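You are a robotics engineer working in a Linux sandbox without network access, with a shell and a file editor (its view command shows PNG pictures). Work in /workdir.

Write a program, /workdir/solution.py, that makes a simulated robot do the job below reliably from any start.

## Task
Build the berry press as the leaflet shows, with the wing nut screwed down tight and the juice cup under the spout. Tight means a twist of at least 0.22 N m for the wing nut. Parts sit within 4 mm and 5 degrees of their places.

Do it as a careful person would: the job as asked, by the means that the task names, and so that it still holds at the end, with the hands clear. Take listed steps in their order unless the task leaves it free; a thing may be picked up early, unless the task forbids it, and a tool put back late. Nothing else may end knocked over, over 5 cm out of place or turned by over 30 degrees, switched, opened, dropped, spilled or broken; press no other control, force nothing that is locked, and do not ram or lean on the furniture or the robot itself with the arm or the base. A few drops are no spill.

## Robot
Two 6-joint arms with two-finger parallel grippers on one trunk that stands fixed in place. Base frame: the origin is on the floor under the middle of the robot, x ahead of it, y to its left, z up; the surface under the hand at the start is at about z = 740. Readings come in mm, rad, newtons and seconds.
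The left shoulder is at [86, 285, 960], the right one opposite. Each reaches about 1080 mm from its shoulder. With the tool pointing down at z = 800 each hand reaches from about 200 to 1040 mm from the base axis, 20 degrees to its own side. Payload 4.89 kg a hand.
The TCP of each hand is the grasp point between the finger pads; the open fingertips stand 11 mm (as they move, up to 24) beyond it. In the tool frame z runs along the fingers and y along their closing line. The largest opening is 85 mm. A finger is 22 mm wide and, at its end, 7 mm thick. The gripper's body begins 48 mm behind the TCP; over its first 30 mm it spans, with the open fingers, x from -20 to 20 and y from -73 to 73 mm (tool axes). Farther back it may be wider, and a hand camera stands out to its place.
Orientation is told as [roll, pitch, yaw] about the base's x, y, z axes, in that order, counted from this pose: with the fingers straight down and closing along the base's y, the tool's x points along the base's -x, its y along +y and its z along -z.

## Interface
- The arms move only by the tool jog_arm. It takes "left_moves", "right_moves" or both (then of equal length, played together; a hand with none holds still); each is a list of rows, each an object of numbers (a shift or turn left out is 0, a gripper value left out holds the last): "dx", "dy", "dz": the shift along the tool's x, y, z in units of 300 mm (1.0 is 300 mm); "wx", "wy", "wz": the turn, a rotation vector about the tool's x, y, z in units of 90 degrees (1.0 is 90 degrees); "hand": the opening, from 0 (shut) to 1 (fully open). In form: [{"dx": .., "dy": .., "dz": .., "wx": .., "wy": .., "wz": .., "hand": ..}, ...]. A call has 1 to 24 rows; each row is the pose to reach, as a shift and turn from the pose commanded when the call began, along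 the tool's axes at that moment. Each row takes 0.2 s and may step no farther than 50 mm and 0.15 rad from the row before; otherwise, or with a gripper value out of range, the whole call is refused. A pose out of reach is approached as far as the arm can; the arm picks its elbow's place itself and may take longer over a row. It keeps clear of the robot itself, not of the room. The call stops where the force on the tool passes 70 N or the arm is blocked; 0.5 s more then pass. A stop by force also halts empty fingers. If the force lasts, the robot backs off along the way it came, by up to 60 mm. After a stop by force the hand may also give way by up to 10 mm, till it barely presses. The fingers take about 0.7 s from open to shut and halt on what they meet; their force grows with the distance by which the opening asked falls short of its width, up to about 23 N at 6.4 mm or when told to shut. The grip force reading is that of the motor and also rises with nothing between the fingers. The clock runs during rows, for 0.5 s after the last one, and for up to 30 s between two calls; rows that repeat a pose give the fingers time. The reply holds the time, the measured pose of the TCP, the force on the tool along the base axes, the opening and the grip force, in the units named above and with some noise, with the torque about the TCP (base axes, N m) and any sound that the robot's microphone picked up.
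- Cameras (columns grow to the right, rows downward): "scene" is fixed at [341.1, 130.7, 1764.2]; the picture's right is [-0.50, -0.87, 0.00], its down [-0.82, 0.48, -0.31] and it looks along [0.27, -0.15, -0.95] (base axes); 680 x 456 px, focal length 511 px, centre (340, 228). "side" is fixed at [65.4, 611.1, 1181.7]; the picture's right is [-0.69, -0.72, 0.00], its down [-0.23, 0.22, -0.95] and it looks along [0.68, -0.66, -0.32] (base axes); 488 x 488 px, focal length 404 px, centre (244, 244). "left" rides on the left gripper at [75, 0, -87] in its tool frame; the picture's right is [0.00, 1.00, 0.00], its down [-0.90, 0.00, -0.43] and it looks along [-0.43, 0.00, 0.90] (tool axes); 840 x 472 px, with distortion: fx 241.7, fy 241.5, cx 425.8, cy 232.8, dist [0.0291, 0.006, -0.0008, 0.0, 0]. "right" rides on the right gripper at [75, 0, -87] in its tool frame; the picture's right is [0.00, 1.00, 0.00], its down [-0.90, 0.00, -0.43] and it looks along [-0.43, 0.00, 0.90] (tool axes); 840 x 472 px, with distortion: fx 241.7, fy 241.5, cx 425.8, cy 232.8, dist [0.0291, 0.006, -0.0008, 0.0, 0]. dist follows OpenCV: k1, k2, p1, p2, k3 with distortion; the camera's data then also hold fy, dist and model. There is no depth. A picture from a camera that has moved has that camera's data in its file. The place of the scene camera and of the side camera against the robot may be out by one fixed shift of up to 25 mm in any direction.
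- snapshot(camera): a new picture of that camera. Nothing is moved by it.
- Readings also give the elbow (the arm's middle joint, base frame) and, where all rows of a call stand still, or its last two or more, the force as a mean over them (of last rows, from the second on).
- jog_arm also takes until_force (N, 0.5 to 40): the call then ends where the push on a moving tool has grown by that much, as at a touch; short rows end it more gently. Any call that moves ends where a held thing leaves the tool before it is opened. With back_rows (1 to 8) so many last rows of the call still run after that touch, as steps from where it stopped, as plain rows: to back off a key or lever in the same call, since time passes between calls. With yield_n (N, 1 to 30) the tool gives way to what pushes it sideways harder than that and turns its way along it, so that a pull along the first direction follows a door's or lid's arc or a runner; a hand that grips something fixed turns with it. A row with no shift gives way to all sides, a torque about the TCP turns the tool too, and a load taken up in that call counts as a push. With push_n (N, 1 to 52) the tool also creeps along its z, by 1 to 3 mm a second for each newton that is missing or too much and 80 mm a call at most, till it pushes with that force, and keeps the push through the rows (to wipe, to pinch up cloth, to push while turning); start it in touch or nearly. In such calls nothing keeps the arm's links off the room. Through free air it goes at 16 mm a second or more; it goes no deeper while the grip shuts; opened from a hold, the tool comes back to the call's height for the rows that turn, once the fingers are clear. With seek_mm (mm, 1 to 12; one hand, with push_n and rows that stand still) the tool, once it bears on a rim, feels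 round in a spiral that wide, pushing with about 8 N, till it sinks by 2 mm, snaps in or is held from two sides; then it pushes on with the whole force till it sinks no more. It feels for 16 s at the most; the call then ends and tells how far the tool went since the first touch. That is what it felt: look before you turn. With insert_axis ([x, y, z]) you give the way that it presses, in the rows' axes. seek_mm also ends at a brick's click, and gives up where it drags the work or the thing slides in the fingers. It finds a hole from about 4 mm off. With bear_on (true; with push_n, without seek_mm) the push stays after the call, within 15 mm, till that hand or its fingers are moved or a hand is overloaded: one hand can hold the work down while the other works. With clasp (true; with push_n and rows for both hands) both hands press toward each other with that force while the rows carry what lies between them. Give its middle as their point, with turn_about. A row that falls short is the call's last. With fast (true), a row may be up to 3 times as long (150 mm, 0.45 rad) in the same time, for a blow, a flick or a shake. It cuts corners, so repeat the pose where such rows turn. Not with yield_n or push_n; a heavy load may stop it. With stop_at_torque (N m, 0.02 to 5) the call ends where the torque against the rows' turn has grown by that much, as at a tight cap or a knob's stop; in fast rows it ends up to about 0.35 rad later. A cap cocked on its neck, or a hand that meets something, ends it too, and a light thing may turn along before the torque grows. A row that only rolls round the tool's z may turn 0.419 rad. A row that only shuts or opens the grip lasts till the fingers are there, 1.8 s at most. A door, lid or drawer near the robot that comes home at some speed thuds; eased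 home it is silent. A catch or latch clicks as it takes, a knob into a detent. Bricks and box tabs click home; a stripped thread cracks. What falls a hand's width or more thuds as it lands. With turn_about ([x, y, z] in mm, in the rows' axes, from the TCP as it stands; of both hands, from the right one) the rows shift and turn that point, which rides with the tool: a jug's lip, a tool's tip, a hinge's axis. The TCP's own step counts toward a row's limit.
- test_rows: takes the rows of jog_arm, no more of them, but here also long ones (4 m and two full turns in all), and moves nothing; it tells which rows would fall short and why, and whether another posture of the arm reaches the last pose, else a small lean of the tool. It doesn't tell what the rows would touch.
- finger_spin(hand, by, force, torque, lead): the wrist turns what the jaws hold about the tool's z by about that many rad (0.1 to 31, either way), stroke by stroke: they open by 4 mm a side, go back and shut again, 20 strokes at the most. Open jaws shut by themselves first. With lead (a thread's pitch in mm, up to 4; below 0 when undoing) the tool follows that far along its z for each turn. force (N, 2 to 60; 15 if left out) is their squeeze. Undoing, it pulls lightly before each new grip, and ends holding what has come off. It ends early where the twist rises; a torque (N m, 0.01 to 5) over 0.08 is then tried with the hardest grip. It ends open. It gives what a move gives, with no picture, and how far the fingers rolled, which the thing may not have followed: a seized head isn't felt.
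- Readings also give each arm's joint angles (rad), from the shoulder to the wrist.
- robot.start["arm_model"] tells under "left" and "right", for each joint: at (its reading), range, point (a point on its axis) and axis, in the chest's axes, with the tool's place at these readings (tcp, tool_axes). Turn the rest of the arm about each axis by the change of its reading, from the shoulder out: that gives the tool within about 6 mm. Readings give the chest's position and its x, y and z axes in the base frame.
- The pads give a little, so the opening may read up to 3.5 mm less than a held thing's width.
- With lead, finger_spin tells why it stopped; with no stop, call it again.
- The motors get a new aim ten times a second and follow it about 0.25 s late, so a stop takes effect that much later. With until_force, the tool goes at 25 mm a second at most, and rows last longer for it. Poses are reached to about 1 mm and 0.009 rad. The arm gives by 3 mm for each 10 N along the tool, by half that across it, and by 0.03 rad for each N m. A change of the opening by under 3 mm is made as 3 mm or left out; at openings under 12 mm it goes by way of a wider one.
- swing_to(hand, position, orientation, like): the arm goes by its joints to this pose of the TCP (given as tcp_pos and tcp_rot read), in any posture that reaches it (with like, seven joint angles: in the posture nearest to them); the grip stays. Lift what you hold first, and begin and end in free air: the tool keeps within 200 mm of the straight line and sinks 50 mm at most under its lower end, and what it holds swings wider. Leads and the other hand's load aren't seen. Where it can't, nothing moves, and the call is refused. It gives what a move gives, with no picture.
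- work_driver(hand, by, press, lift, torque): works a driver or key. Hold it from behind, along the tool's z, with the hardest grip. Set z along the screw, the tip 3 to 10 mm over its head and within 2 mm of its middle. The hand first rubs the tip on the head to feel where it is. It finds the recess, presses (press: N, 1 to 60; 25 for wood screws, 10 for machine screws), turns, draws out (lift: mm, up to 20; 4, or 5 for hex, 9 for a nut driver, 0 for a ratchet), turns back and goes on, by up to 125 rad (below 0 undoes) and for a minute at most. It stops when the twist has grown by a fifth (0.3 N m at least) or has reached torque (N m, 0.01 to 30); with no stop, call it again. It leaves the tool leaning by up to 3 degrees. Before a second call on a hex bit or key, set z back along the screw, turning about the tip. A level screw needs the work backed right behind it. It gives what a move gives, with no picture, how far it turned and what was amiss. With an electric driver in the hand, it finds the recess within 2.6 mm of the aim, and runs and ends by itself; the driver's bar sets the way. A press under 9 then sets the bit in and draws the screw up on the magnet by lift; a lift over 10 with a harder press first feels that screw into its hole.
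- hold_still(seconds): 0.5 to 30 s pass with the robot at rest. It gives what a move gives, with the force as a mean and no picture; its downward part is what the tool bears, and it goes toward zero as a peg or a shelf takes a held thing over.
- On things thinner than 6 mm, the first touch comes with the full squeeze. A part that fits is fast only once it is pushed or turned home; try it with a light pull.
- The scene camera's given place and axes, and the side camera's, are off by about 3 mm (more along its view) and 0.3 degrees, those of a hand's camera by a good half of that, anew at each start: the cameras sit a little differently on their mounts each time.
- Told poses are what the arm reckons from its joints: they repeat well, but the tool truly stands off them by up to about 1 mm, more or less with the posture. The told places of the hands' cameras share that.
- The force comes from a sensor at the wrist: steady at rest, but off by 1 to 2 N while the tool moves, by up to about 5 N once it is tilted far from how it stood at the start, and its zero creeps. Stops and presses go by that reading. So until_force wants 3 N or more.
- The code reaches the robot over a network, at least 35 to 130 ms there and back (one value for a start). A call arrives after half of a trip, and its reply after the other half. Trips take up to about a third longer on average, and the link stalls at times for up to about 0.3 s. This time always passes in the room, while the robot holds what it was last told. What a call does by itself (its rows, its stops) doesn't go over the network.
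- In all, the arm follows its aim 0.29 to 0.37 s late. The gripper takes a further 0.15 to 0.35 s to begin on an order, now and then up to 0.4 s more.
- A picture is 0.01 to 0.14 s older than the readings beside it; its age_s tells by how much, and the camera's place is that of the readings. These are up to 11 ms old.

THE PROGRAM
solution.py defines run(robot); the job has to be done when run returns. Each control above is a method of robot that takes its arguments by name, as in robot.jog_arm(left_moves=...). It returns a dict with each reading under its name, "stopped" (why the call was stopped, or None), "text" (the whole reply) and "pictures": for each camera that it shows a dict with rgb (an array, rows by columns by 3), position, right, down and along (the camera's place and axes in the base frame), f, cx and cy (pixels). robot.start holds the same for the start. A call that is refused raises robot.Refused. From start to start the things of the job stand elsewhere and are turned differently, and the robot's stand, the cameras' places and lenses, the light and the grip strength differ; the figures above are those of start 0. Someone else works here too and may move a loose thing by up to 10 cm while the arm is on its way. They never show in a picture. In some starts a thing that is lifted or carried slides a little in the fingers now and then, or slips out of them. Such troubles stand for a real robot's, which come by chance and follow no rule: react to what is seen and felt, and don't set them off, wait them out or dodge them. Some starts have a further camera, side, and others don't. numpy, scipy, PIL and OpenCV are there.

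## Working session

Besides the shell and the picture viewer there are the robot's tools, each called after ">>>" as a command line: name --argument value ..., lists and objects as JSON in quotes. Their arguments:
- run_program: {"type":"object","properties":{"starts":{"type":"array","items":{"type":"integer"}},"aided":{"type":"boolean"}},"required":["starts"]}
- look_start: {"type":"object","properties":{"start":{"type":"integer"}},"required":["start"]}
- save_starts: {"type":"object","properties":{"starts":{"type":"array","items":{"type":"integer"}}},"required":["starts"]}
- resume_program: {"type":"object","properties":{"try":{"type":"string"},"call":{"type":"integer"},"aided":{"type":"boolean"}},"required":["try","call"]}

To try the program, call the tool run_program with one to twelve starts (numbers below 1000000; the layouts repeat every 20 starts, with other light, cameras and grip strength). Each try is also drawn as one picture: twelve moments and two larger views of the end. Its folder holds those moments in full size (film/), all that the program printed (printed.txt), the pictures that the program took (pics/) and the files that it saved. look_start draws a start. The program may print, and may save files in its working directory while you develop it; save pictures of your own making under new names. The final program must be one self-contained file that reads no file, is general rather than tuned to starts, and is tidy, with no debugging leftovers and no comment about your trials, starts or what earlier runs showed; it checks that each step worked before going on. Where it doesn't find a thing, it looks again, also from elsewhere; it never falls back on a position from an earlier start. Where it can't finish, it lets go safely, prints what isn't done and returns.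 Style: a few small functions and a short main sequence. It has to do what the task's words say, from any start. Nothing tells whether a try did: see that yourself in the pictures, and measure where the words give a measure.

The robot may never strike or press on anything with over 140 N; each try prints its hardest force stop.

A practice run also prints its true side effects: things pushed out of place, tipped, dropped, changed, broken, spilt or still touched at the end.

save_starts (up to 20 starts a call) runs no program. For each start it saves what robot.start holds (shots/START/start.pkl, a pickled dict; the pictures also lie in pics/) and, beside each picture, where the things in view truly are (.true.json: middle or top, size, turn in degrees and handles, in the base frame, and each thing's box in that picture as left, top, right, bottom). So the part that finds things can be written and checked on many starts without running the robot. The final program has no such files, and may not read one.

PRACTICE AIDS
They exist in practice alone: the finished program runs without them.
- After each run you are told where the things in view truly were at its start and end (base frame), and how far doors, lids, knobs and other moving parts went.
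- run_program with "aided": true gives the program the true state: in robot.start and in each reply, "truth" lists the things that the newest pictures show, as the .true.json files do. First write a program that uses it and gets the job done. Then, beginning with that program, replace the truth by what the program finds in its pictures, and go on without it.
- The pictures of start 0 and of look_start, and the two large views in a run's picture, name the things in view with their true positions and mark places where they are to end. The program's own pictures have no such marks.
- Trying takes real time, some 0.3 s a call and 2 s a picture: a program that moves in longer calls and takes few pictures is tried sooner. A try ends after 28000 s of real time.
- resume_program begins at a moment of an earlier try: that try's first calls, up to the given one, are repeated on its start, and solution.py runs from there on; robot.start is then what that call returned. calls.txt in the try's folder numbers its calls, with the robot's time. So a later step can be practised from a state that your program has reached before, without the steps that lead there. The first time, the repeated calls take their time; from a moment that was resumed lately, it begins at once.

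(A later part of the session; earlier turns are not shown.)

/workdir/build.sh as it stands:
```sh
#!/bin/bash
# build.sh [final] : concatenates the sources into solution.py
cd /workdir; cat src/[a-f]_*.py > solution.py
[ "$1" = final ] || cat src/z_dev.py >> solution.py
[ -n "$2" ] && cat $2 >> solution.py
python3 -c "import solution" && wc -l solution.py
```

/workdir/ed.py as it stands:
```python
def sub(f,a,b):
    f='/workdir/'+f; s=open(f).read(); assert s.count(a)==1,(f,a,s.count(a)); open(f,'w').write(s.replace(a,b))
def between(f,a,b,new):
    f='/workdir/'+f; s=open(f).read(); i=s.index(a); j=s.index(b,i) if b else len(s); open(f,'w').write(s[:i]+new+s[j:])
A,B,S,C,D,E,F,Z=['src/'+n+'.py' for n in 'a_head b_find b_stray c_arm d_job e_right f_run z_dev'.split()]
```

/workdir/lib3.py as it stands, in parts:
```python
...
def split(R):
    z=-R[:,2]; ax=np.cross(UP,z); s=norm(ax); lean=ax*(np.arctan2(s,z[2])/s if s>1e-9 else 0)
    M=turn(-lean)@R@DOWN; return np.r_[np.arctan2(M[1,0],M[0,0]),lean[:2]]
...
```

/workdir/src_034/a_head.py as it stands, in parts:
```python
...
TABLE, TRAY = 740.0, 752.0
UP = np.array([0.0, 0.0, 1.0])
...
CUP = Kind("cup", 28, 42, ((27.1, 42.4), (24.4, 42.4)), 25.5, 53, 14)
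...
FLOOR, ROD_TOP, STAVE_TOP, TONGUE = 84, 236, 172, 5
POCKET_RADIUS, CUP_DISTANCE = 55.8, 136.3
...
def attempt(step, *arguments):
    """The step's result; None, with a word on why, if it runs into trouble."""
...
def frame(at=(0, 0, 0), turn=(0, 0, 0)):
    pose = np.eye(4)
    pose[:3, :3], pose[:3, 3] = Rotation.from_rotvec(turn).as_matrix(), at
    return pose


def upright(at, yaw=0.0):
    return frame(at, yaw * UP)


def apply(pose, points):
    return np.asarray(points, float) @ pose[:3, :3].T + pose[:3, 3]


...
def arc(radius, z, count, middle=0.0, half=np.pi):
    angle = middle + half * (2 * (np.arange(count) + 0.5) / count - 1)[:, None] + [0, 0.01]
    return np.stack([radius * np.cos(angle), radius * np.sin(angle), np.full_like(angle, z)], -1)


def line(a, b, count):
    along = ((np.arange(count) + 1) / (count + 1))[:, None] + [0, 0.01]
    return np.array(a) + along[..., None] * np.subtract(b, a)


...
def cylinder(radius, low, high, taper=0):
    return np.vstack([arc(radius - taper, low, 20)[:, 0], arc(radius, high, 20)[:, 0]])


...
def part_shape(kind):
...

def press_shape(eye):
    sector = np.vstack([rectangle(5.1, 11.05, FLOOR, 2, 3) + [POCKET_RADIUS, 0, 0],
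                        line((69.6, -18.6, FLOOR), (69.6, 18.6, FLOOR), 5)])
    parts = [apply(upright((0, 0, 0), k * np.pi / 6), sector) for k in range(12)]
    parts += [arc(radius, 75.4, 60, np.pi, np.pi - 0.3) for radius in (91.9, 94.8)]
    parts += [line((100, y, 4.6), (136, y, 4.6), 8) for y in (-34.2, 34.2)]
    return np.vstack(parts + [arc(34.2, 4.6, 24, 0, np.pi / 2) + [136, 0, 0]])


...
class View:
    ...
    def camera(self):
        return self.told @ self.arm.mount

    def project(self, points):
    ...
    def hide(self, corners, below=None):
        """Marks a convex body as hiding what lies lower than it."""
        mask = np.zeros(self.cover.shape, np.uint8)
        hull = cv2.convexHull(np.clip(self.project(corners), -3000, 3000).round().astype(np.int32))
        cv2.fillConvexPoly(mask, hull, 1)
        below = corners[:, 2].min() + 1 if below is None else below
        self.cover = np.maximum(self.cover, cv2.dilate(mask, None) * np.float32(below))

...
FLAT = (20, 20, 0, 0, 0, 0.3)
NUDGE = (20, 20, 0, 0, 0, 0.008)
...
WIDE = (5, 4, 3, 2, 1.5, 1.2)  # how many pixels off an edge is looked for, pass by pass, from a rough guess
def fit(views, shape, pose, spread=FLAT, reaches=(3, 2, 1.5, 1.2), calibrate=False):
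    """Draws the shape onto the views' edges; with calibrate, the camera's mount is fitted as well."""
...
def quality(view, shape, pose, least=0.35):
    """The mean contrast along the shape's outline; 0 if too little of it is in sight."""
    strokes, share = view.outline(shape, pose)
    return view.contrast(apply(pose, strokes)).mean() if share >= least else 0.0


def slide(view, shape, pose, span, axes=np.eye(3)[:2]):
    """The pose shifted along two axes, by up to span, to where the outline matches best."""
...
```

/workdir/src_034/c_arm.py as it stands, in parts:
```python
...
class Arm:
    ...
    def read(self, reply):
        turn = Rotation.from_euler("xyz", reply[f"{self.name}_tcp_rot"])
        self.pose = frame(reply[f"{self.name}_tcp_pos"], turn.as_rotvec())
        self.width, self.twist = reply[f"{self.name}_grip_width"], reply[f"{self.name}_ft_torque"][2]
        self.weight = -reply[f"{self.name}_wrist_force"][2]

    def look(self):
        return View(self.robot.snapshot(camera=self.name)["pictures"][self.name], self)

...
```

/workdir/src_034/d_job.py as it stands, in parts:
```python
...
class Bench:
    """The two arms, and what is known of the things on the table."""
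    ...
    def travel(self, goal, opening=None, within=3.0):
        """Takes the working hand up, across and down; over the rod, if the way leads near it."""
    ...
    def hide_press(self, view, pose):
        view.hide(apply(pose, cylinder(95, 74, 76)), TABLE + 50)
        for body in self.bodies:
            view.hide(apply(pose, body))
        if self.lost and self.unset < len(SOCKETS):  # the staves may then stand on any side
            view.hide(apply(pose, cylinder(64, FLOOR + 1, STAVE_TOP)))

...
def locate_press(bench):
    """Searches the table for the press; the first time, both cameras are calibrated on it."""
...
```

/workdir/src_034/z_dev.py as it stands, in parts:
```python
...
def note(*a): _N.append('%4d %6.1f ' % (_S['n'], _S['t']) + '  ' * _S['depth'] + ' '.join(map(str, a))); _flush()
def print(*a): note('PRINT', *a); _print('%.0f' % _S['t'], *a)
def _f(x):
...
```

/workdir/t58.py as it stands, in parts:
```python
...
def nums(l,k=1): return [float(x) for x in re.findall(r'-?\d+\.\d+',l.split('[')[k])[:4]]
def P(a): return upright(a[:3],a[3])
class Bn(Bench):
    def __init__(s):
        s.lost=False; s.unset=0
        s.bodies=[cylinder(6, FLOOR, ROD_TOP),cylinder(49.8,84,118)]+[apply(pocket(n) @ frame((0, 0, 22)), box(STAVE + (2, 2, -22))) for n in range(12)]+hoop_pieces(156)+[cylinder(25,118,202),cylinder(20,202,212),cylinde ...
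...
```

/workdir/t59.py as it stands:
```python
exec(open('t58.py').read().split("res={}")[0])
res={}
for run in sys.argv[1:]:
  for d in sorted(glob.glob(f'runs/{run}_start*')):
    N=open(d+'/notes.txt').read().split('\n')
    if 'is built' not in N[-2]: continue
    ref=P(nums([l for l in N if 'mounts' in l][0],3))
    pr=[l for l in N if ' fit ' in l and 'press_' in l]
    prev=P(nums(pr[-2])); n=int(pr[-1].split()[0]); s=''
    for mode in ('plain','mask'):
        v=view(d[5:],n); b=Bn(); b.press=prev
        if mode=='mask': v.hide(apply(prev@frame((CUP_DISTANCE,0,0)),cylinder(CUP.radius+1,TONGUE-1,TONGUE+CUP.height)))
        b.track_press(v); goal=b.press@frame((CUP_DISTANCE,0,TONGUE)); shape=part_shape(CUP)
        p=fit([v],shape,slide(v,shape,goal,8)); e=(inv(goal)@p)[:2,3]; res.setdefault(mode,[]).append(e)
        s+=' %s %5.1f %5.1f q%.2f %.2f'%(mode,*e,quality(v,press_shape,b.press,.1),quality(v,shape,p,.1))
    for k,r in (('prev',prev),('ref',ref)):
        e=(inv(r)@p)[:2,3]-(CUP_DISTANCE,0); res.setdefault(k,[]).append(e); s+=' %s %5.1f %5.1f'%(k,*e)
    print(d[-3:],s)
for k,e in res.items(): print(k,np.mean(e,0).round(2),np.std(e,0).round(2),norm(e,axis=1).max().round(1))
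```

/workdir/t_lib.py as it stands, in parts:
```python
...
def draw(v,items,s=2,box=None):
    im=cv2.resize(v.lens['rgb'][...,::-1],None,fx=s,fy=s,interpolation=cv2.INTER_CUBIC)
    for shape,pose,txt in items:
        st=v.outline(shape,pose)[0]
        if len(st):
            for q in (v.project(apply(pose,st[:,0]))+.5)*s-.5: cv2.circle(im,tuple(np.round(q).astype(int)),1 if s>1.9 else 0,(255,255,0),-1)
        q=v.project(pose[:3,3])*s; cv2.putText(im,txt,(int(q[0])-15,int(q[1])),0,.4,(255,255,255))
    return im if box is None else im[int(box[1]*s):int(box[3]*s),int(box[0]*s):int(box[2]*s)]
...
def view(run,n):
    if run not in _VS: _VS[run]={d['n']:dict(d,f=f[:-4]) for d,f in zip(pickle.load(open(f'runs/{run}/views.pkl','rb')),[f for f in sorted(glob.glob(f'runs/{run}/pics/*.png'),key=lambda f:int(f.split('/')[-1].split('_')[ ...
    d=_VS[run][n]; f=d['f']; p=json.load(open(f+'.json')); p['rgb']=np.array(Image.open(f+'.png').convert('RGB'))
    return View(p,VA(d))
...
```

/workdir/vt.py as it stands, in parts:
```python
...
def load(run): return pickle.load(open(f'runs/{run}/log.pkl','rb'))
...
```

```bash
cd /workdir; cat > t60.py <<'E'
exec(open('t58.py').read().split("res={}")[0])
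rows=[]
for d in ('runs/030_start137','runs/030_start146','runs/034_start158'):
    N=open(d+'/notes.txt').read().split('\n')
    pr=[l for l in N if ' fit ' in l and 'press_' in l]
    prev=P(nums(pr[-2])); n=int(pr[-1].split()[0])
    v=view(d[5:],n); b=Bn(); b.press=prev; b.hide_press(v,prev)
    v.hide(apply(prev@frame((CUP_DISTANCE,0,0)),cylinder(CUP.radius+1,TONGUE-1,TONGUE+CUP.height)))
    ps=[fit([v],press_shape,g,NUDGE) for g in (prev,slide(v,press_shape,prev,5))]
    print([('%.2f'%quality(v,press_shape,p),(inv(prev)@p)[:2,3].round(1)) for p in ps], apply(inv(prev),v.camera[:3,3]).round())
    c=v.project(apply(prev,(100,0,40))).astype(int); bx=(c[0]-95,c[1]-75,c[0]+105,c[1]+105)
    rows.append(np.vstack([draw(v,[(press_shape,p,'')],3,bx) for p in ps]))
cv2.imwrite('v/o.png',np.hstack(rows))
E
python3 t60.py
```

```text
[('0.00', array([0. , 0.1])), ('0.00', array([-3.5,  1.6]))] [268. -39. 228.]
[('0.00', array([-0.4,  0.3])), ('0.00', array([-2.5,  0.9]))] [260. -36. 234.]
[('0.00', array([-0.2,  0.3])), ('0.00', array([-2.9,  0.1]))] [262. -37. 222.]
```

View /workdir/v/o.png

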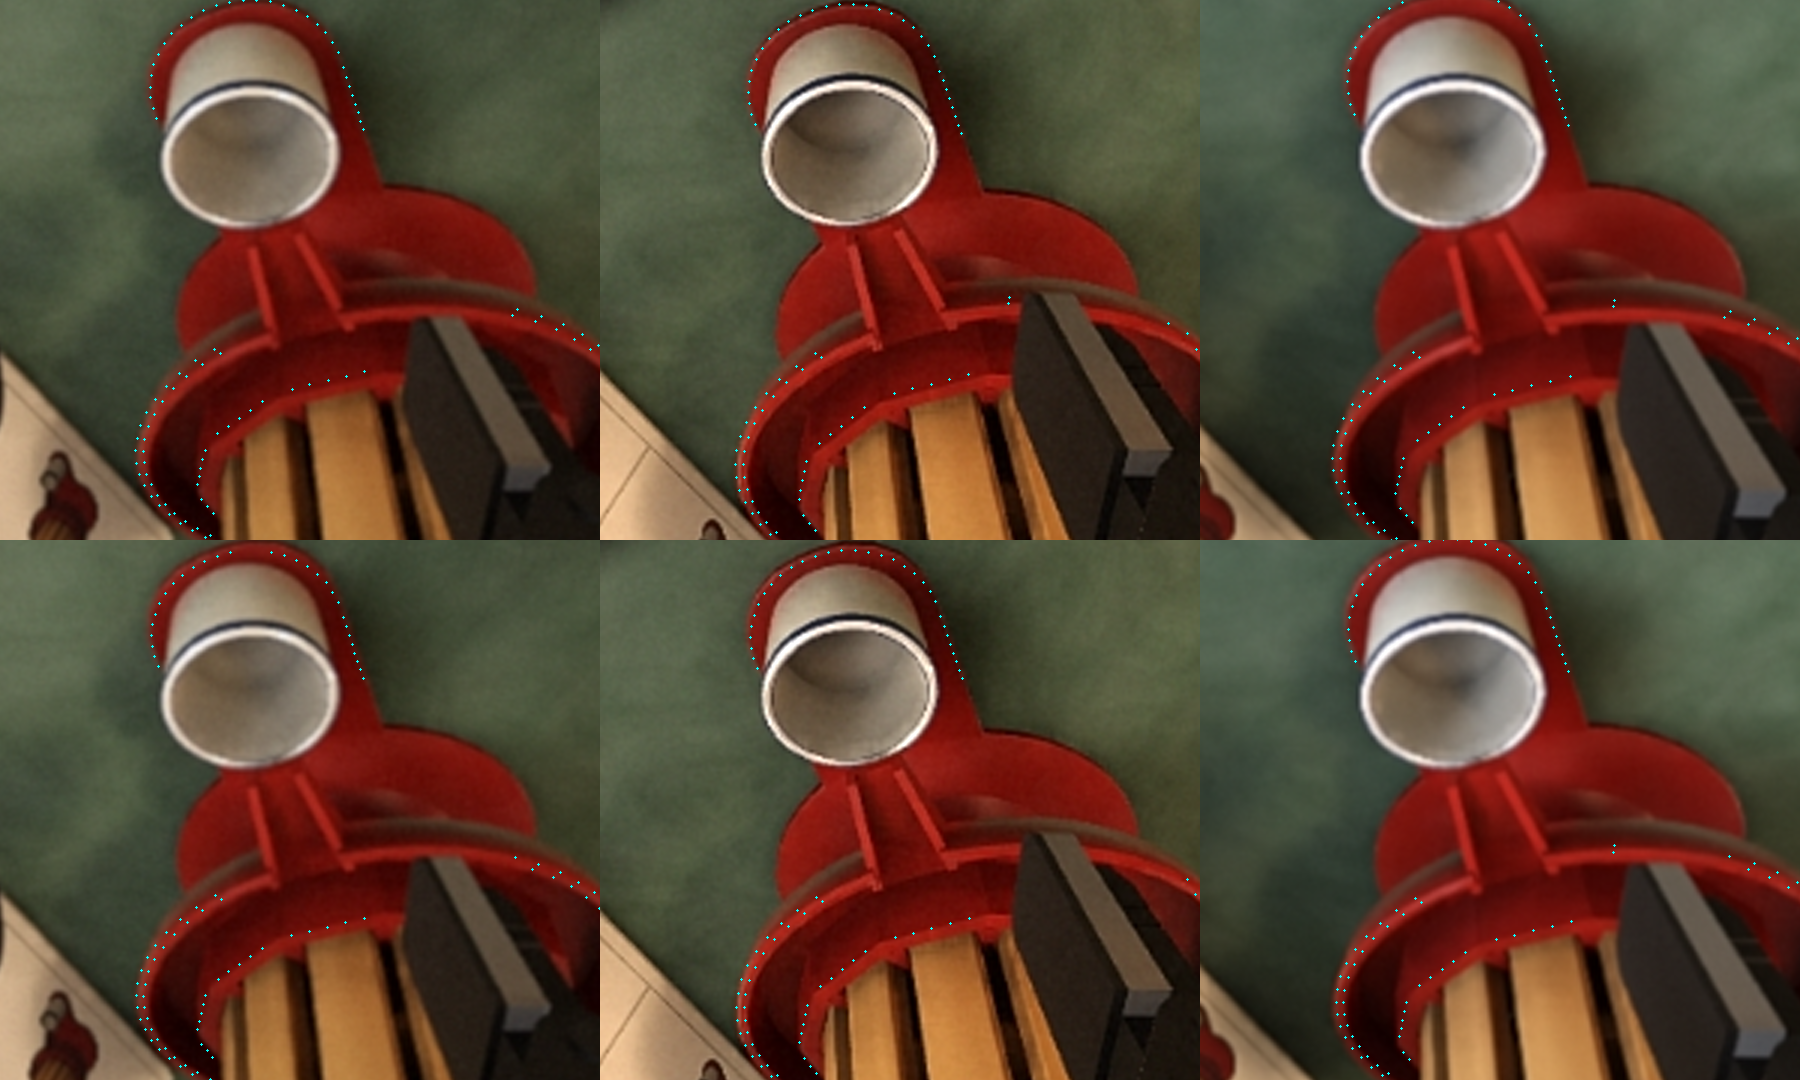

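```bash
cd /workdir; python3 - <<'E'
import glob,pickle,json,collections
c=collections.Counter()
for f in glob.glob('shots/*/pics/*.true.json')+glob.glob('shots/*/*.true.json'):
    j=json.load(open(f)); L=j if isinstance(j,list) else j.get('things',j)
    for t in L: c[t['name']]+=1
print(c)
c=collections.Counter()
for f in sorted(glob.glob('runs/*/trace.pkl')):
    try: T=pickle.load(open(f,'rb'))
    except Exception as e: continue
    for r in T:
        if isinstance(r,dict):
            for t in r.get('truth') or []: c[(t['name'])]+=1
print(c)
E
ls runs | cut -c1-3 | uniq -c | tr '\n' ' '; cat x_cup.py; ls -la --time-style=full-iso runs/032*/ | head; ls -la --time-style=full-iso x_cup.py
```

```text
Counter({'stave': 960, 'press base': 80, 'hoop': 80, 'pressing board': 80, 'spacer block': 80})
Counter({'stave': 387144, 'press base': 32262, 'hoop': 32262, 'pressing board': 32262, 'spacer block': 32262})
      1 002       1 003       1 004       1 005       1 006       4 007      12 008       1 009       1 010       1 011       1 012       1 013       1 014       1 015       1 016       6 017       3 018       4 019      12 020      12 021      12 022      12 023       4 024      10 025      12 026      12 027      12 028      12 029      12 030       4 031       4 032      12 033      12 034 

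def _run(robot):
    global CUP_DISTANCE
    bench = Bench(robot)
    locate_press(bench)
    CUP_DISTANCE += 5
    attempt(set_cup, bench)
    CUP_DISTANCE -= 5
    print('first', attempt(cup_set, bench))
    for k in range(2):
        print(achieve(bench, set_cup, cup_set))
    for arm in (bench.left, bench.right): attempt(bench.park, arm)
runs/032_start127/:
total 1856
drwxr-xr-x   4 agent agent    4096 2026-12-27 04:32:28.323695349 +0000 .
drwxr-xr-x 198 agent agent    4096 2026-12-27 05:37:51.663860829 +0000 ..
-rw-r--r--   1 agent agent    2548 1970-01-01 00:00:00.000000000 +0000 calls.txt
drwxr-xr-x   2 agent agent    4096 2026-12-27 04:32:28.307695349 +0000 film
-rw-r--r--   1 agent agent 1574833 1970-01-01 00:00:00.000000000 +0000 film.png
-rw-r--r--   1 agent agent    6026 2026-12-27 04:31:56.418346771 +0000 notes.txt
drwxr-xr-x   2 agent agent    4096 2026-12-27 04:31:56.328795147 +0000 pics
-rw-r--r--   1 agent agent      53 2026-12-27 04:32:02.728127405 +0000 printed.txt
-rw-r--r-- 1 agent agent 346 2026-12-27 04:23:20.795163409 +0000 x_cup.py
```

```bash
cd /workdir; python3 - <<'E'
from ed import *
sub(A,'''def press_shape(eye):
''','''def tongue_outline(eye):
    """The edge of the cup's tongue against the table: the lower one where its flank is in sight."""
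    strokes = np.vstack([line((100, y, 0), (136, y, 0), 8) for y in (-34.2, 34.2)]
                        + [arc(34.2, 0, 24, 0, np.pi / 2) + [136, 0, 0]])
    outward = strokes - strokes.clip(None, 136) * (1, 0, 0)
    return strokes + 4.6 * UP * (((eye - strokes) * outward)[:, :1].sum(2, keepdims=True) < 0)


def press_shape(eye):
''')
sub(A,'''    parts += [line((100, y, 4.6), (136, y, 4.6), 8) for y in (-34.2, 34.2)]
    return np.vstack(parts + [arc(34.2, 4.6, 24, 0, np.pi / 2) + [136, 0, 0]])
''','''    return np.vstack(parts + [tongue_outline(eye)])
''')
E
python3 t59.py 029 030 033 034; python3 t58.py 033 034 | tail -12
```

```text
124  plain   3.6  -0.1 q0.79 0.93 mask   3.5  -0.2 q0.83 0.93 prev   1.9  -0.5 ref   3.0   0.2
125  plain   1.9  -0.4 q0.77 0.91 mask   1.8  -0.2 q0.81 0.91 prev   0.9   1.2 ref   1.3   1.3
126  plain   2.0  -1.8 q0.81 0.94 mask   2.2  -1.8 q0.84 0.93 prev   0.1  -1.4 ref   1.2  -1.1
127  plain   2.2  -0.6 q0.81 0.91 mask   2.2  -0.7 q0.85 0.91 prev   0.3   0.4 ref   1.8   1.0
128  plain   1.8  -0.7 q0.63 0.87 mask   1.7  -0.9 q0.66 0.87 prev  -0.2   0.6 ref   2.0   0.4
129  plain   1.7  -1.4 q0.86 0.93 mask   1.7  -1.4 q0.90 0.93 prev   0.6  -0.4 ref   0.6  -0.0
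130  plain   1.3  -2.0 q0.85 0.90 mask   1.1  -1.8 q0.87 0.88 prev  -0.3  -0.3 ref   0.9  -0.2
131  plain   3.2  -0.2 q0.84 0.93 mask   3.1  -0.2 q0.89 0.94 prev   0.6   0.8 ref   1.4   1.1
132  plain   1.0  -0.4 q0.81 0.89 mask   1.0  -0.4 q0.86 0.89 prev  -1.0  -0.1 ref  -5.1   3.5
133  plain   1.4  -0.0 q0.81 0.93 mask   1.3  -0.1 q0.85 0.93 prev  -0.2  -0.1 ref   0.1   0.2
134  plain   1.0   0.5 q0.73 0.91 mask   1.6   0.0 q0.77 0.91 prev  -0.0   0.8 ref   0.5   1.8
135  plain  -2.3  -1.1 q0.70 0.87 mask  -2.0  -1.1 q0.74 0.87 prev  -0.1   0.3 ref  -2.7   1.4
136  plain   2.9  -1.1 q0.75 0.92 mask   2.6  -1.1 q0.78 0.93 prev   0.6  -0.4 ref   1.6  -0.0
137  plain   4.1  -0.5 q0.80 0.93 mask   3.9  -0.5 q0.85 0.93 prev   0.8   0.7 ref   2.0   1.1
138  plain   2.7  -2.4 q0.83 0.95 mask   1.3  -1.8 q0.86 0.95 prev  -0.5  -1.1 ref   0.5  -1.0
139  plain   3.2  -0.5 q0.81 0.88 mask   3.3  -0.6 q0.86 0.92 prev   0.8   0.7 ref   2.3   1.7
140  plain   3.3  -1.8 q0.72 0.91 mask   3.3  -1.0 q0.74 0.92 prev   0.5   0.9 ref   1.0  -6.6
141  plain   2.8  -0.7 q0.82 0.92 mask   2.8  -0.8 q0.88 0.94 prev   0.2  -0.2 ref   0.9   0.3
142  plain   3.7  -0.8 q0.85 0.91 mask   3.6  -0.8 q0.87 0.90 prev   1.7  -0.8 ref   3.3  -0.4
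144  plain   2.2  -0.1 q0.80 0.90 mask   2.3  -0.2 q0.86 0.89 prev   0.0   0.1 ref   0.8   0.5
145  plain   0.7  -0.1 q0.77 0.90 mask   0.6  -0.1 q0.80 0.90 prev  -0.8   0.3 ref  -0.6   0.2
146  plain   4.6  -0.5 q0.82 0.93 mask   4.5  -0.5 q0.87 0.93 prev   1.5   0.3 ref   2.8  -0.2
143  plain   1.5  -0.5 q0.72 0.91 mask   1.6  -0.5 q0.77 0.90 prev   0.5  -0.1 ref   2.0  -1.4
148  plain   0.0  -0.1 q0.73 0.93 mask   1.9  -0.0 q0.78 0.91 prev  -0.4   0.8 ref  -0.4   1.6
149  plain   0.8  -2.1 q0.83 0.92 mask   1.3  -2.2 q0.87 0.90 prev   0.2  -1.4 ref  -0.4  -0.1
150  plain   3.2  -0.9 q0.81 0.95 mask   3.2  -0.8 q0.85 0.95 prev   0.3   0.2 ref   1.5   0.4
151  plain   2.9  -0.6 q0.78 0.92 mask   2.9  -0.7 q0.82 0.93 prev   0.6   0.2 ref   1.4   0.4
152  plain   3.1  -1.3 q0.85 0.94 mask   3.1  -1.4 q0.88 0.95 prev  -0.6  -0.7 ref   0.3  -0.7
153  plain   2.5   0.3 q0.77 0.93 mask   2.5   0.2 q0.82 0.93 prev   0.9   0.7 ref   0.7   1.3
154  plain   1.8  -0.4 q0.75 0.89 mask   1.8  -0.7 q0.79 0.90 prev  -0.5  -0.3 ref   0.5   1.5
155  plain   1.7  -0.5 q0.81 0.93 mask   1.7  -0.7 q0.86 0.93 prev   0.0   0.3 ref   1.1   1.1
156  plain   2.0  -0.1 q0.81 0.92 mask   2.0  -0.0 q0.86 0.92 prev   0.0   0.6 ref   1.2   2.0
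157  plain   1.7  -0.2 q0.70 0.88 mask   1.7  -0.3 q0.74 0.88 prev  -0.3   0.4 ref   1.4   1.9
158  plain   3.1  -0.7 q0.83 0.93 mask   3.1  -0.8 q0.88 0.94 prev  -0.0   0.2 ref   0.9   0.6
159  plain   3.2  -0.7 q0.84 0.95 mask   2.7  -0.6 q0.88 0.95 prev   0.7   0.4 ref   1.0   1.1
160  plain   0.3   0.0 q0.83 0.91 mask   0.4  -0.3 q0.87 0.91 prev  -0.6  -0.2 ref  -0.6   0.2
161  plain   3.0  -0.4 q0.81 0.93 mask   3.1  -0.4 q0.87 0.93 prev   0.4   0.0 ref   1.3   0.8
162  plain   1.6  -2.1 q0.81 0.91 mask   1.6  -0.6 q0.84 0.91 prev   0.1  -0.6 ref   0.7   0.8
163  plain   2.8  -0.7 q0.79 0.91 mask   2.7  -0.7 q0.82 0.92 prev  -0.1   0.1 ref   0.2   1.2
164  plain   3.0   0.7 q0.74 0.93 mask   2.8   0.8 q0.80 0.93 prev   1.2   0.9 ref   1.8   1.0
165  plain   2.8  -0.4 q0.81 0.91 mask   2.8  -0.6 q0.85 0.91 prev   0.6   0.4 ref   2.4   0.2
166  plain   2.1  -0.4 q0.80 0.93 mask   2.1  -0.5 q0.83 0.92 prev  -0.1   0.0 ref   0.6   1.6
167  plain   2.7   0.0 q0.77 0.93 mask   2.7   0.2 q0.80 0.93 prev   0.7   0.6 ref   1.7   1.2
168  plain   3.0  -1.1 q0.71 0.93 mask   3.0  -1.1 q0.75 0.93 prev   2.2  -0.6 ref   2.2   0.2
169  plain   1.8   0.3 q0.78 0.94 mask   1.9   0.3 q0.83 0.94 prev   0.7   0.6 ref   2.0   1.9
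plain [ 2.21 -0.63] [1.19 0.7 ] 4.6
mask [ 2.22 -0.61] [1.09 0.6 ] 4.5
prev [0.31 0.1 ] [0.69 0.6 ] 2.3
ref [0.96 0.53] [1.4  1.42] 6.7
(-2, 'flat') [-0.54  0.94] [0.55 0.64] 2.5
(-2, 'nudge') [-0.47  0.89] [0.57 0.69] 2.6
(-2, 'slide') [-1.06  0.86] [0.93 0.67] 3.2
(-2, 'fromref') [-0.23  0.81] [0.24 0.56] 1.8
(-2, 'best') [-0.97  0.86] [0.93 0.68] 3.2
(-2, 'best+flat') [-0.9   0.89] [0.9 0.6] 3.1
(-1, 'flat') [-0.83  1.33] [0.49 0.64] 2.7
(-1, 'nudge') [-0.82  1.3 ] [0.47 0.67] 2.6
(-1, 'slide') [-1.25  1.49] [0.6  0.75] 3.0
(-1, 'fromref') [-0.38  0.77] [0.24 0.47] 1.5
(-1, 'best') [-1.22  1.42] [0.6  0.68] 2.8
(-1, 'best+flat') [-1.2   1.46] [0.65 0.67] 3.0
```

```bash
cd /workdir; cat > x_cup2.py <<'E'


_new_tongue = tongue_outline
def _old_tongue(eye): return _new_tongue(np.array([120., 0, 300]))
def _around(bench):
    goal = bench.press @ frame((CUP_DISTANCE, 0, TONGUE)); arm = bench.arm
    for out, ahead, z, yaw in ((40, 0, 160, 0.0), (40, 50, 130, 0.0), (10, 0, 150, 1.3), (-20, 0, 270, 1.57), (70, 0, 150, -1.2), (40, -40, 120, 0.0)):
        bench.travel(upright(apply(goal, (out, ahead, z)), yaw), 85)
        note('AROUND', _f(arm.look()), _f(bench.press))
def _run(robot):
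    global tongue_outline
    bench = Bench(robot)
    tongue_outline = _old_tongue
    locate_press(bench)
    attempt(set_cup, bench)
    print('old', attempt(cup_set, bench))
    _around(bench)
    tongue_outline = _new_tongue
    bench.site = None
    locate_press(bench)
    attempt(set_cup, bench)
    print('new', attempt(cup_set, bench))
    _around(bench)
    for arm in (bench.left, bench.right): attempt(bench.park, arm)
E
./build.sh dev x_cup2.py
```

```text
1887 solution.py
```

>>> run_program --starts '[146,137,124,158,142,160]'

```text
start 146: the program ran to its end; ended at 326 s after 185 calls; force stops 0; side effects: none; picture: runs/035_start146/film.png
truly, at the start (base frame, mm): press base middle [649.0, 111.0, 858.0], turned -94.0 degrees; stave middle [537.0, 458.0, 807.0], turned -90.0 degrees; stave middle [537.0, 413.0, 807.0], turned -90.0 degrees; stave middle [537.0, 368.0, 807.0], turned -90.0 degrees; stave middle [537.0, 323.0, 807.0], turned -90.0 degrees; stave middle [612.0, 458.0, 807.0], turned -90.0 degrees; stave middle [612.0, 413.0, 807.0], turned -90.0 degrees; stave middle [612.0, 368.0, 807.0], turned -90.0 degrees; stave middle [612.0, 323.0, 807.0], turned -90.0 degrees; stave middle [687.0, 458.0, 807.0], turned -90.0 degrees; stave middle [687.0, 413.0, 807.0], turned -90.0 degrees; stave middle [687.0, 368.0, 807.0], turned -90.0 degrees; stave middle [687.0, 323.0, 807.0], turned -90.0 degrees; hoop middle [685.0, -138.0, 761.0], turned -90.0 degrees; pressing board middle [548.0, -120.0, 769.0], turned -90.0 degrees; spacer block middle [756.0, -247.0, 766.0], turned -100.0 degrees
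truly, at the end (base frame, mm): press base middle [649.0, 111.0, 858.0], turned -94.0 degrees; stave middle [537.0, 458.0, 807.0], turned -90.0 degrees; stave middle [537.0, 413.0, 807.0], turned -90.0 degrees; stave middle [537.0, 368.0, 807.0], turned -90.0 degrees; stave middle [537.0, 323.0, 807.0], turned -90.0 degrees; stave middle [612.0, 458.0, 807.0], turned -90.0 degrees; stave middle [612.0, 413.0, 807.0], turned -90.0 degrees; stave middle [612.0, 368.0, 807.0], turned -90.0 degrees; stave middle [612.0, 323.0, 807.0], turned -90.0 degrees; stave middle [687.0, 458.0, 807.0], turned -90.0 degrees; stave middle [687.0, 413.0, 807.0], turned -90.0 degrees; stave middle [687.0, 368.0, 807.0], turned -90.0 degrees; stave middle [687.0, 323.0, 807.0], turned -90.0 degrees; hoop middle [685.0, -138.0, 761.0], turned -90.0 degrees; pressing board middle [548.0, -120.0, 769.0], turned -90.0 degrees; spacer block middle [756.0, -247.0, 766.0], turned -100.0 degrees
109 old True
277 new True
sim 326.5 real 510

start 137: the program ran to its end; ended at 341 s after 180 calls; force stops 0; side effects: none; picture: runs/035_start137/film.png
truly, at the start (base frame, mm): press base middle [793.0, 135.0, 858.0], turned -89.0 degrees; stave middle [687.0, 458.0, 807.0], turned -90.0 degrees; stave middle [687.0, 413.0, 807.0], turned -90.0 degrees; stave middle [687.0, 368.0, 807.0], turned -90.0 degrees; stave middle [687.0, 323.0, 807.0], turned -90.0 degrees; stave middle [762.0, 458.0, 807.0], turned -90.0 degrees; stave middle [762.0, 413.0, 807.0], turned -90.0 degrees; stave middle [762.0, 368.0, 807.0], turned -90.0 degrees; stave middle [762.0, 323.0, 807.0], turned -90.0 degrees; stave middle [837.0, 458.0, 807.0], turned -90.0 degrees; stave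 middle [837.0, 413.0, 807.0], turned -90.0 degrees; stave middle [837.0, 368.0, 807.0], turned -90.0 degrees; stave middle [837.0, 323.0, 807.0], turned -90.0 degrees; hoop middle [862.0, -130.0, 761.0], turned 87.0 degrees; pressing board middle [706.0, -114.0, 769.0], turned -91.0 degrees; spacer block middle [907.0, -287.0, 766.0], turned 147.0 degrees
truly, at the end (base frame, mm): press base middle [793.0, 135.0, 858.0], turned -89.0 degrees; stave middle [687.0, 458.0, 807.0], turned -90.0 degrees; stave middle [687.0, 413.0, 807.0], turned -90.0 degrees; stave middle [687.0, 368.0, 807.0], turned -90.0 degrees; stave middle [687.0, 323.0, 807.0], turned -90.0 degrees; stave middle [762.0, 458.0, 807.0], turned -90.0 degrees; stave middle [762.0, 413.0, 807.0], turned -90.0 degrees; stave middle [762.0, 368.0, 807.0], turned -90.0 degrees; stave middle [762.0, 323.0, 807.0], turned -90.0 degrees; stave middle [837.0, 458.0, 807.0], turned -90.0 degrees; stave middle [837.0, 413.0, 807.0], turned -90.0 degrees; stave middle [837.0, 368.0, 807.0], turned -90.0 degrees; stave middle [837.0, 323.0, 807.0], turned -90.0 degrees; hoop middle [862.0, -130.0, 761.0], turned 87.0 degrees; pressing board middle [706.0, -114.0, 769.0], turned -91.0 degrees; spacer block middle [907.0, -287.0, 766.0], turned 147.0 degrees
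108 old True
273 Trouble: the cup met something on its way in
282 new False
sim 341.0 real 526

start 124: the program ran to its end; ended at 344 s after 185 calls; force stops 0; side effects: none; picture: runs/035_start124/film.png
truly, at the start (base frame, mm): press base middle [766.0, 57.0, 858.0], turned -89.0 degrees; stave middle [687.0, 408.0, 807.0], turned -90.0 degrees; stave middle [687.0, 362.0, 807.0], turned -90.0 degrees; stave middle [687.0, 317.0, 807.0], turned -90.0 degrees; stave middle [687.0, 272.0, 807.0], turned -90.0 degrees; stave middle [762.0, 408.0, 807.0], turned -90.0 degrees; stave middle [762.0, 362.0, 807.0], turned -90.0 degrees; stave middle [762.0, 317.0, 807.0], turned -90.0 degrees; stave middle [762.0, 272.0, 807.0], turned -90.0 degrees; stave middle [837.0, 408.0, 807.0], turned -90.0 degrees; stave middle [837.0, 362.0, 807.0], turned -90.0 degrees; stave middle [837.0, 317.0, 807.0], turned -90.0 degrees; stave middle [837.0, 272.0, 807.0], turned -90.0 degrees; hoop middle [834.0, -180.0, 761.0], turned -90.0 degrees; pressing board middle [639.0, -171.0, 769.0], turned 21.0 degrees; spacer block middle [877.0, -302.0, 766.0], turned -90.0 degrees
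truly, at the end (base frame, mm): press base middle [766.0, 57.0, 858.0], turned -89.0 degrees; stave middle [687.0, 408.0, 807.0], turned -90.0 degrees; stave middle [687.0, 362.0, 807.0], turned -90.0 degrees; stave middle [687.0, 317.0, 807.0], turned -90.0 degrees; stave middle [687.0, 272.0, 807.0], turned -90.0 degrees; stave middle [762.0, 408.0, 807.0], turned -90.0 degrees; stave middle [762.0, 362.0, 807.0], turned -90.0 degrees; stave middle [762.0, 317.0, 807.0], turned -90.0 degrees; stave middle [762.0, 272.0, 807.0], turned -90.0 degrees; stave middle [837.0, 408.0, 807.0], turned -90.0 degrees; stave middle [837.0, 362.0, 807.0], turned -90.0 degrees; stave middle [837.0, 317.0, 807.0], turned -90.0 degrees; stave middle [837.0, 272.0, 807.0], turned -90.0 degrees; hoop middle [834.0, -180.0, 761.0], turned -90.0 degrees; pressing board middle [639.0, -171.0, 769.0], turned 21.0 degrees; spacer block middle [877.0, -302.0, 766.0], turned -90.0 degrees
113 old True
291 new True
sim 343.9 real 524

start 158: the program ran to its end; ended at 344 s after 187 calls; force stops 0; side effects: none; picture: runs/035_start158/film.png
truly, at the start (base frame, mm): press base middle [671.0, 194.0, 858.0], turned -87.0 degrees; stave middle [587.0, 508.0, 807.0], turned -90.0 degrees; stave middle [587.0, 463.0, 807.0], turned -90.0 degrees; stave middle [587.0, 418.0, 807.0], turned -90.0 degrees; stave middle [587.0, 373.0, 807.0], turned -90.0 degrees; stave middle [662.0, 508.0, 807.0], turned -90.0 degrees; stave middle [662.0, 463.0, 807.0], turned -90.0 degrees; stave middle [662.0, 418.0, 807.0], turned -90.0 degrees; stave middle [662.0, 373.0, 807.0], turned -90.0 degrees; stave middle [737.0, 508.0, 807.0], turned -90.0 degrees; stave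 middle [737.0, 463.0, 807.0], turned -90.0 degrees; stave middle [737.0, 418.0, 807.0], turned -90.0 degrees; stave middle [737.0, 373.0, 807.0], turned -90.0 degrees; hoop middle [734.0, -80.0, 761.0], turned -90.0 degrees; pressing board middle [597.0, -62.0, 769.0], turned -90.0 degrees; spacer block middle [800.0, -191.0, 766.0], turned -156.0 degrees
truly, at the end (base frame, mm): press base middle [671.0, 194.0, 858.0], turned -87.0 degrees; stave middle [587.0, 508.0, 807.0], turned -90.0 degrees; stave middle [587.0, 463.0, 807.0], turned -90.0 degrees; stave middle [587.0, 418.0, 807.0], turned -90.0 degrees; stave middle [587.0, 373.0, 807.0], turned -90.0 degrees; stave middle [662.0, 508.0, 807.0], turned -90.0 degrees; stave middle [662.0, 463.0, 807.0], turned -90.0 degrees; stave middle [662.0, 418.0, 807.0], turned -90.0 degrees; stave middle [662.0, 373.0, 807.0], turned -90.0 degrees; stave middle [737.0, 508.0, 807.0], turned -90.0 degrees; stave middle [737.0, 463.0, 807.0], turned -90.0 degrees; stave middle [737.0, 418.0, 807.0], turned -90.0 degrees; stave middle [737.0, 373.0, 807.0], turned -90.0 degrees; hoop middle [734.0, -80.0, 761.0], turned -90.0 degrees; pressing board middle [597.0, -62.0, 769.0], turned -90.0 degrees; spacer block middle [800.0, -191.0, 766.0], turned -156.0 degrees
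113 old True
292 new True
sim 343.6 real 507

start 142: the program ran to its end; ended at 328 s after 182 calls; force stops 0; side effects: none; picture: runs/035_start142/film.png
truly, at the start (base frame, mm): press base middle [775.0, 77.0, 858.0], turned -80.0 degrees; stave middle [701.0, 408.0, 807.0], turned -90.0 degrees; stave middle [701.0, 363.0, 807.0], turned -90.0 degrees; stave middle [701.0, 318.0, 807.0], turned -90.0 degrees; stave middle [702.0, 273.0, 807.0], turned -90.0 degrees; stave middle [776.0, 408.0, 807.0], turned -90.0 degrees; stave middle [776.0, 363.0, 807.0], turned -90.0 degrees; stave middle [776.0, 318.0, 807.0], turned -90.0 degrees; stave middle [777.0, 273.0, 807.0], turned -90.0 degrees; stave middle [851.0, 408.0, 807.0], turned -90.0 degrees; stave middle [851.0, 363.0, 807.0], turned -90.0 degrees; stave middle [851.0, 318.0, 807.0], turned -90.0 degrees; stave middle [852.0, 273.0, 807.0], turned -90.0 degrees; hoop middle [834.0, -180.0, 761.0], turned -90.0 degrees; pressing board middle [697.0, -162.0, 769.0], turned -90.0 degrees; spacer block middle [810.0, -369.0, 754.0], turned 110.0 degrees
truly, at the end (base frame, mm): press base middle [775.0, 77.0, 858.0], turned -80.0 degrees; stave middle [701.0, 408.0, 807.0], turned -90.0 degrees; stave middle [701.0, 363.0, 807.0], turned -90.0 degrees; stave middle [701.0, 318.0, 807.0], turned -90.0 degrees; stave middle [702.0, 273.0, 807.0], turned -90.0 degrees; stave middle [776.0, 408.0, 807.0], turned -90.0 degrees; stave middle [776.0, 363.0, 807.0], turned -90.0 degrees; stave middle [776.0, 318.0, 807.0], turned -90.0 degrees; stave middle [777.0, 273.0, 807.0], turned -90.0 degrees; stave middle [851.0, 408.0, 807.0], turned -90.0 degrees; stave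 middle [851.0, 363.0, 807.0], turned -90.0 degrees; stave middle [851.0, 318.0, 807.0], turned -90.0 degrees; stave middle [852.0, 273.0, 807.0], turned -90.0 degrees; hoop middle [834.0, -180.0, 761.0], turned -90.0 degrees; pressing board middle [697.0, -162.0, 769.0], turned -90.0 degrees; spacer block middle [810.0, -369.0, 754.0], turned 110.0 degrees
106 old True
277 new True
sim 327.7 real 503

start 160: the program ran to its end; ended at 287 s after 162 calls; force stops 0; side effects: none; picture: runs/035_start160/film.png
truly, at the start (base frame, mm): press base middle [729.0, 88.0, 858.0], turned -89.0 degrees; stave middle [637.0, 408.0, 807.0], turned -90.0 degrees; stave middle [637.0, 362.0, 807.0], turned -90.0 degrees; stave middle [637.0, 317.0, 807.0], turned -90.0 degrees; stave middle [637.0, 272.0, 807.0], turned -90.0 degrees; stave middle [712.0, 408.0, 807.0], turned -90.0 degrees; stave middle [712.0, 362.0, 807.0], turned -90.0 degrees; stave middle [712.0, 317.0, 807.0], turned -90.0 degrees; stave middle [712.0, 272.0, 807.0], turned -90.0 degrees; stave middle [787.0, 408.0, 807.0], turned -90.0 degrees; stave middle [787.0, 362.0, 807.0], turned -90.0 degrees; stave middle [787.0, 317.0, 807.0], turned -90.0 degrees; stave middle [787.0, 272.0, 807.0], turned -90.0 degrees; hoop middle [784.0, -180.0, 761.0], turned -90.0 degrees; pressing board middle [647.0, -162.0, 769.0], turned -90.0 degrees; spacer block middle [599.0, -284.0, 766.0], turned -165.0 degrees
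truly, at the end (base frame, mm): press base middle [729.0, 88.0, 858.0], turned -89.0 degrees; stave middle [637.0, 408.0, 807.0], turned -90.0 degrees; stave middle [637.0, 362.0, 807.0], turned -90.0 degrees; stave middle [637.0, 317.0, 807.0], turned -90.0 degrees; stave middle [637.0, 272.0, 807.0], turned -90.0 degrees; stave middle [712.0, 408.0, 807.0], turned -90.0 degrees; stave middle [712.0, 362.0, 807.0], turned -90.0 degrees; stave middle [712.0, 317.0, 807.0], turned -90.0 degrees; stave middle [712.0, 272.0, 807.0], turned -90.0 degrees; stave middle [787.0, 408.0, 807.0], turned -90.0 degrees; stave middle [787.0, 362.0, 807.0], turned -90.0 degrees; stave middle [787.0, 317.0, 807.0], turned -90.0 degrees; stave middle [787.0, 272.0, 807.0], turned -90.0 degrees; hoop middle [784.0, -180.0, 761.0], turned -90.0 degrees; pressing board middle [647.0, -162.0, 769.0], turned -90.0 degrees; spacer block middle [599.0, -284.0, 766.0], turned -165.0 degrees
75 Trouble: the cup is no longer where it was seen
83 old False
237 new True
sim 286.9 real 432
```

```bash
cd /workdir; cat > t61.py <<'E'
exec(open('t58.py').read().split("res={}")[0])
ims=[]
for d in sorted(glob.glob(f'runs/{sys.argv[1]}_start*')):
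    N=open(d+'/notes.txt').read().split('\n')
    A_=[(i,l) for i,l in enumerate(N) if 'AROUND' in l]
    for part in (A_[:6],A_[6:]):
        if not part: continue
        prev=P(nums(part[0][1])); n0=[int(l.split()[0]) for l in N[:part[0][0]] if 'fit' in l and 'press_' in l][-1]
        vs=[view(d[5:],n) for n in [n0]+[int(l.split()[0]) for _,l in part]]
        b=Bn(); b.bodies=b.bodies[:1]; b.press=prev
        for v in vs:
            b.hide_press(v,prev); v.hide(apply(prev@frame((CUP_DISTANCE,0,0)),cylinder(CUP.radius+1,TONGUE-1,TONGUE+CUP.height)))
        shape=part_shape(CUP); s=''
        pr=fit(vs,press_shape,prev,FLAT,WIDE); goal=pr@frame((136,0,TONGUE))
        cup=fit(vs,shape,slide(vs[0],shape,goal,8),(20,20,3,0,0,0),WIDE)
        for v in vs:
            p=fit([v],press_shape,pr,NUDGE); c=fit([v],shape,cup@frame((0,0,TABLE+TONGUE-cup[2,3]))); e=(inv(p)@c)[:2,3]-(136,0); s+=' |%5.1f %5.1f'%tuple(e)
        print(d[-3:],'multi',(inv(goal)@cup)[:3,3].round(1),'q%.2f'%np.mean([quality(v,shape,cup) for v in vs]),s)
        if d[-3:] in sys.argv[2:]:
            row=[]
            for v in (vs[0],vs[1],vs[2],vs[4]):
                c=v.project(apply(goal,(-5,0,20))).astype(int); row.append(draw(v,[(press_shape,pr,''),(shape,cup,'')],3,(c[0]-75,c[1]-70,c[0]+75,c[1]+70)))
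            ims.append(np.hstack(row))
if ims: cv2.imwrite('v/o.png',np.vstack(ims))
E
python3 t61.py 035 146 137; grep -n -B12 -A3 'met something' runs/035_start137/notes.txt
```

```text
124 multi [2.4 0.1 1.6] q0.82  |  0.7   0.4 |  3.0   0.4 |  2.3   0.3 |  1.0   0.4 |  1.8   0.2 |  2.9   0.2 |  2.7   0.5
124 multi [ 1.3 -0.2  1.9] q0.81  | -0.1   0.1 |  1.4   0.0 |  1.1  -0.0 |  0.0  -0.2 |  0.9  -0.4 |  2.1   0.2 |  1.3   0.5
137 multi [2.4 0.  1.3] q0.83  |  1.5  -0.0 |  2.3   0.7 |  2.1   0.5 |  1.8   0.1 |  1.9   0.1 |  2.9   0.2 |  2.0   1.1
137 multi [ 7.2 -6.5 -3.4] q0.20  |  9.0  -7.2 |  8.5  -7.8 |  8.3  -5.9 |  6.6  -7.4 |  6.1  -4.5 |  6.5  -4.9 |  7.8  -7.9
142 multi [ 2.8 -1.6  2. ] q0.82  |  1.7  -1.0 |  2.7  -1.3 |  2.1  -1.5 |  1.9  -1.1 |  3.2  -0.6 |  3.3  -1.5 |  2.6  -1.3
142 multi [ 1.1 -0.5  1.8] q0.80  |  0.5  -0.3 |  0.9   0.1 |  0.4  -0.3 |  0.3   0.1 |  1.2   0.4 |  1.8  -0.5 |  0.8   0.3
146 multi [1.5 0.5 0.8] q0.80  |  0.2   0.5 |  1.6   0.7 |  1.6   0.1 |  0.9   0.5 |  1.3   0.8 |  1.1   0.4 |  1.8   1.3
146 multi [1.8 0.6 1.5] q0.81  |  0.2   0.8 |  1.8   1.3 |  1.4   1.1 |  0.9   0.5 |  1.8   0.5 |  3.2   1.0 |  1.4   1.1
158 multi [ 1.8 -0.6  1.3] q0.83  |  1.1  -0.3 |  1.6  -0.1 |  1.4  -0.6 |  1.1  -0.5 |  1.5  -0.4 |  2.2  -0.6 |  1.6   0.5
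158 multi [ 0.8 -0.4  1.5] q0.82  |  0.0  -0.3 |  0.7   0.2 |  0.6   0.0 |  0.1  -0.3 |  1.0  -0.3 |  1.1   0.0 |  0.7   0.3
160 multi [ 7.2 -6.8 -6.7] q0.34  |  8.1  -7.6 |  7.6  -8.3 |  8.1  -6.2 |  7.6  -7.7 |  7.8  -6.5 |  5.9  -5.6 |  7.5  -8.0
160 multi [ 1.5 -0.1  1.6] q0.82  |  0.1   0.2 |  1.6   0.5 |  1.3   0.2 |  0.3  -0.1 |  1.0  -0.1 |  1.5  -0.1 |  1.8   0.6
21- 117  213.9 mounts [-0.7 3.3 3.0 y-0.006 t0.007,0.000] [-2.0 3.0 -5.2 y-0.005 t0.009,0.007] [792.9 172.0 740.0 y-1.544 t0.000,0.000]
22- 121  221.6 parts v121 pres[705.9 -114.0 752.0 y0.000 t0.000,0.000] 1.03 hoop[861.5 -128.7 752.0 y0.000 t0.000,0.000] 0.93 wing[625.1 -109.9 752.0 y1.558 t0.000,0.000] 0.93 spac[915.0 -288.4 740.0 y0.000 t0.000,0.000] 0.93 wash[755.2 -351.6 752.0 y-0.000 t0.000,0.000] 0.89 spac[623.5 -227.0 752.0 y0.001 t0.000,0.000] 0.88 spac[769.5 -263.4 752.0 y0.000 t0.000,0.000] 0.86
23- 123  226.9 parts v123 hoop[861.4 -129.3 752.0 y0.000 t0.000,0.000] 0.88 spac[910.5 -289.4 740.0 y-0.007 t0.000,0.000] 0.94 wash[759.7 -352.7 752.0 y-0.113 t0.000,0.000] 0.90 spac[768.5 -264.6 752.0 y0.001 t0.000,0.000] 0.75
24- 125  232.6 parts v125 pres[706.8 -114.4 752.0 y0.000 t0.000,0.000] 0.99 hoop[862.0 -129.3 752.0 y-0.000 t0.000,0.000] 0.96 wing[624.6 -112.4 740.0 y1.570 t0.000,0.000] 1.02 wash[758.7 -355.4 740.0 y0.001 t0.000,0.000] 0.96 spac[624.2 -227.5 752.0 y-0.000 t0.000,0.000] 0.89 spac[770.1 -263.3 752.0 y-0.001 t0.000,0.000] 0.86 cup[797.9 36.8 740.0 y-0.001 t0.000,0.000] 0.83
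25- 130  241.3 parts v130 hoop[863.5 -131.4 752.0 y0.000 t0.000,0.000] 0.90 spac[988.2 47.8 758.6 y-0.050 t0.145,-0.247] 0.81 cup[796.4 33.3 740.0 y-0.000 t0.000,0.000] 0.79
26- 133  248.2 again (v130 v133) [795.6 32.3 752.0 y-0.000 t0.000,0.000] 0.50 
27- 136  253.1 again (v136) [796.8 34.6 749.3 y-0.000 t0.014,-0.000] 0.81 
28- 137  255.7 take [793.7 29.6 789.1 y1.045 t0.241,-0.135] w 53.6 load [-6.9 -0.4 -36.6 y-1.062 t-0.004,0.276]
29- 143  264.4 fit v143 shape 0.80 OK [798.6 -3.2 867.8 y0.152 t0.010,0.002]
30- 143  264.4 fit v143 press_ 0.81 OK [793.1 172.2 740.0 y-1.548 t0.000,0.000]
31- 143  264.4 load [-6.0 0.0 -38.9 y-1.062 t0.002,0.267] [797.8 -2.9 867.8 y0.152 t0.010,0.002] 
32- 147  271.9 ! right [795.6, 26.6, 789.3] F [0.3, 0.5, -0.6] w 53.6 stopped in row 4 (right hand): the force on the tool changed by as muc
33: 148  273.4 PRINT Trouble: the cup met something on its way in
34- 152  281.7 fit v152 press_ 0.66 OK [793.2 173.4 740.0 y-1.546 t0.000,0.000]
35- 152  281.7 fit v152 shape 0.13 NO [790.0 28.0 745.0 y-1.536 t0.000,0.000]
36- 152  281.7 PRINT new False
```

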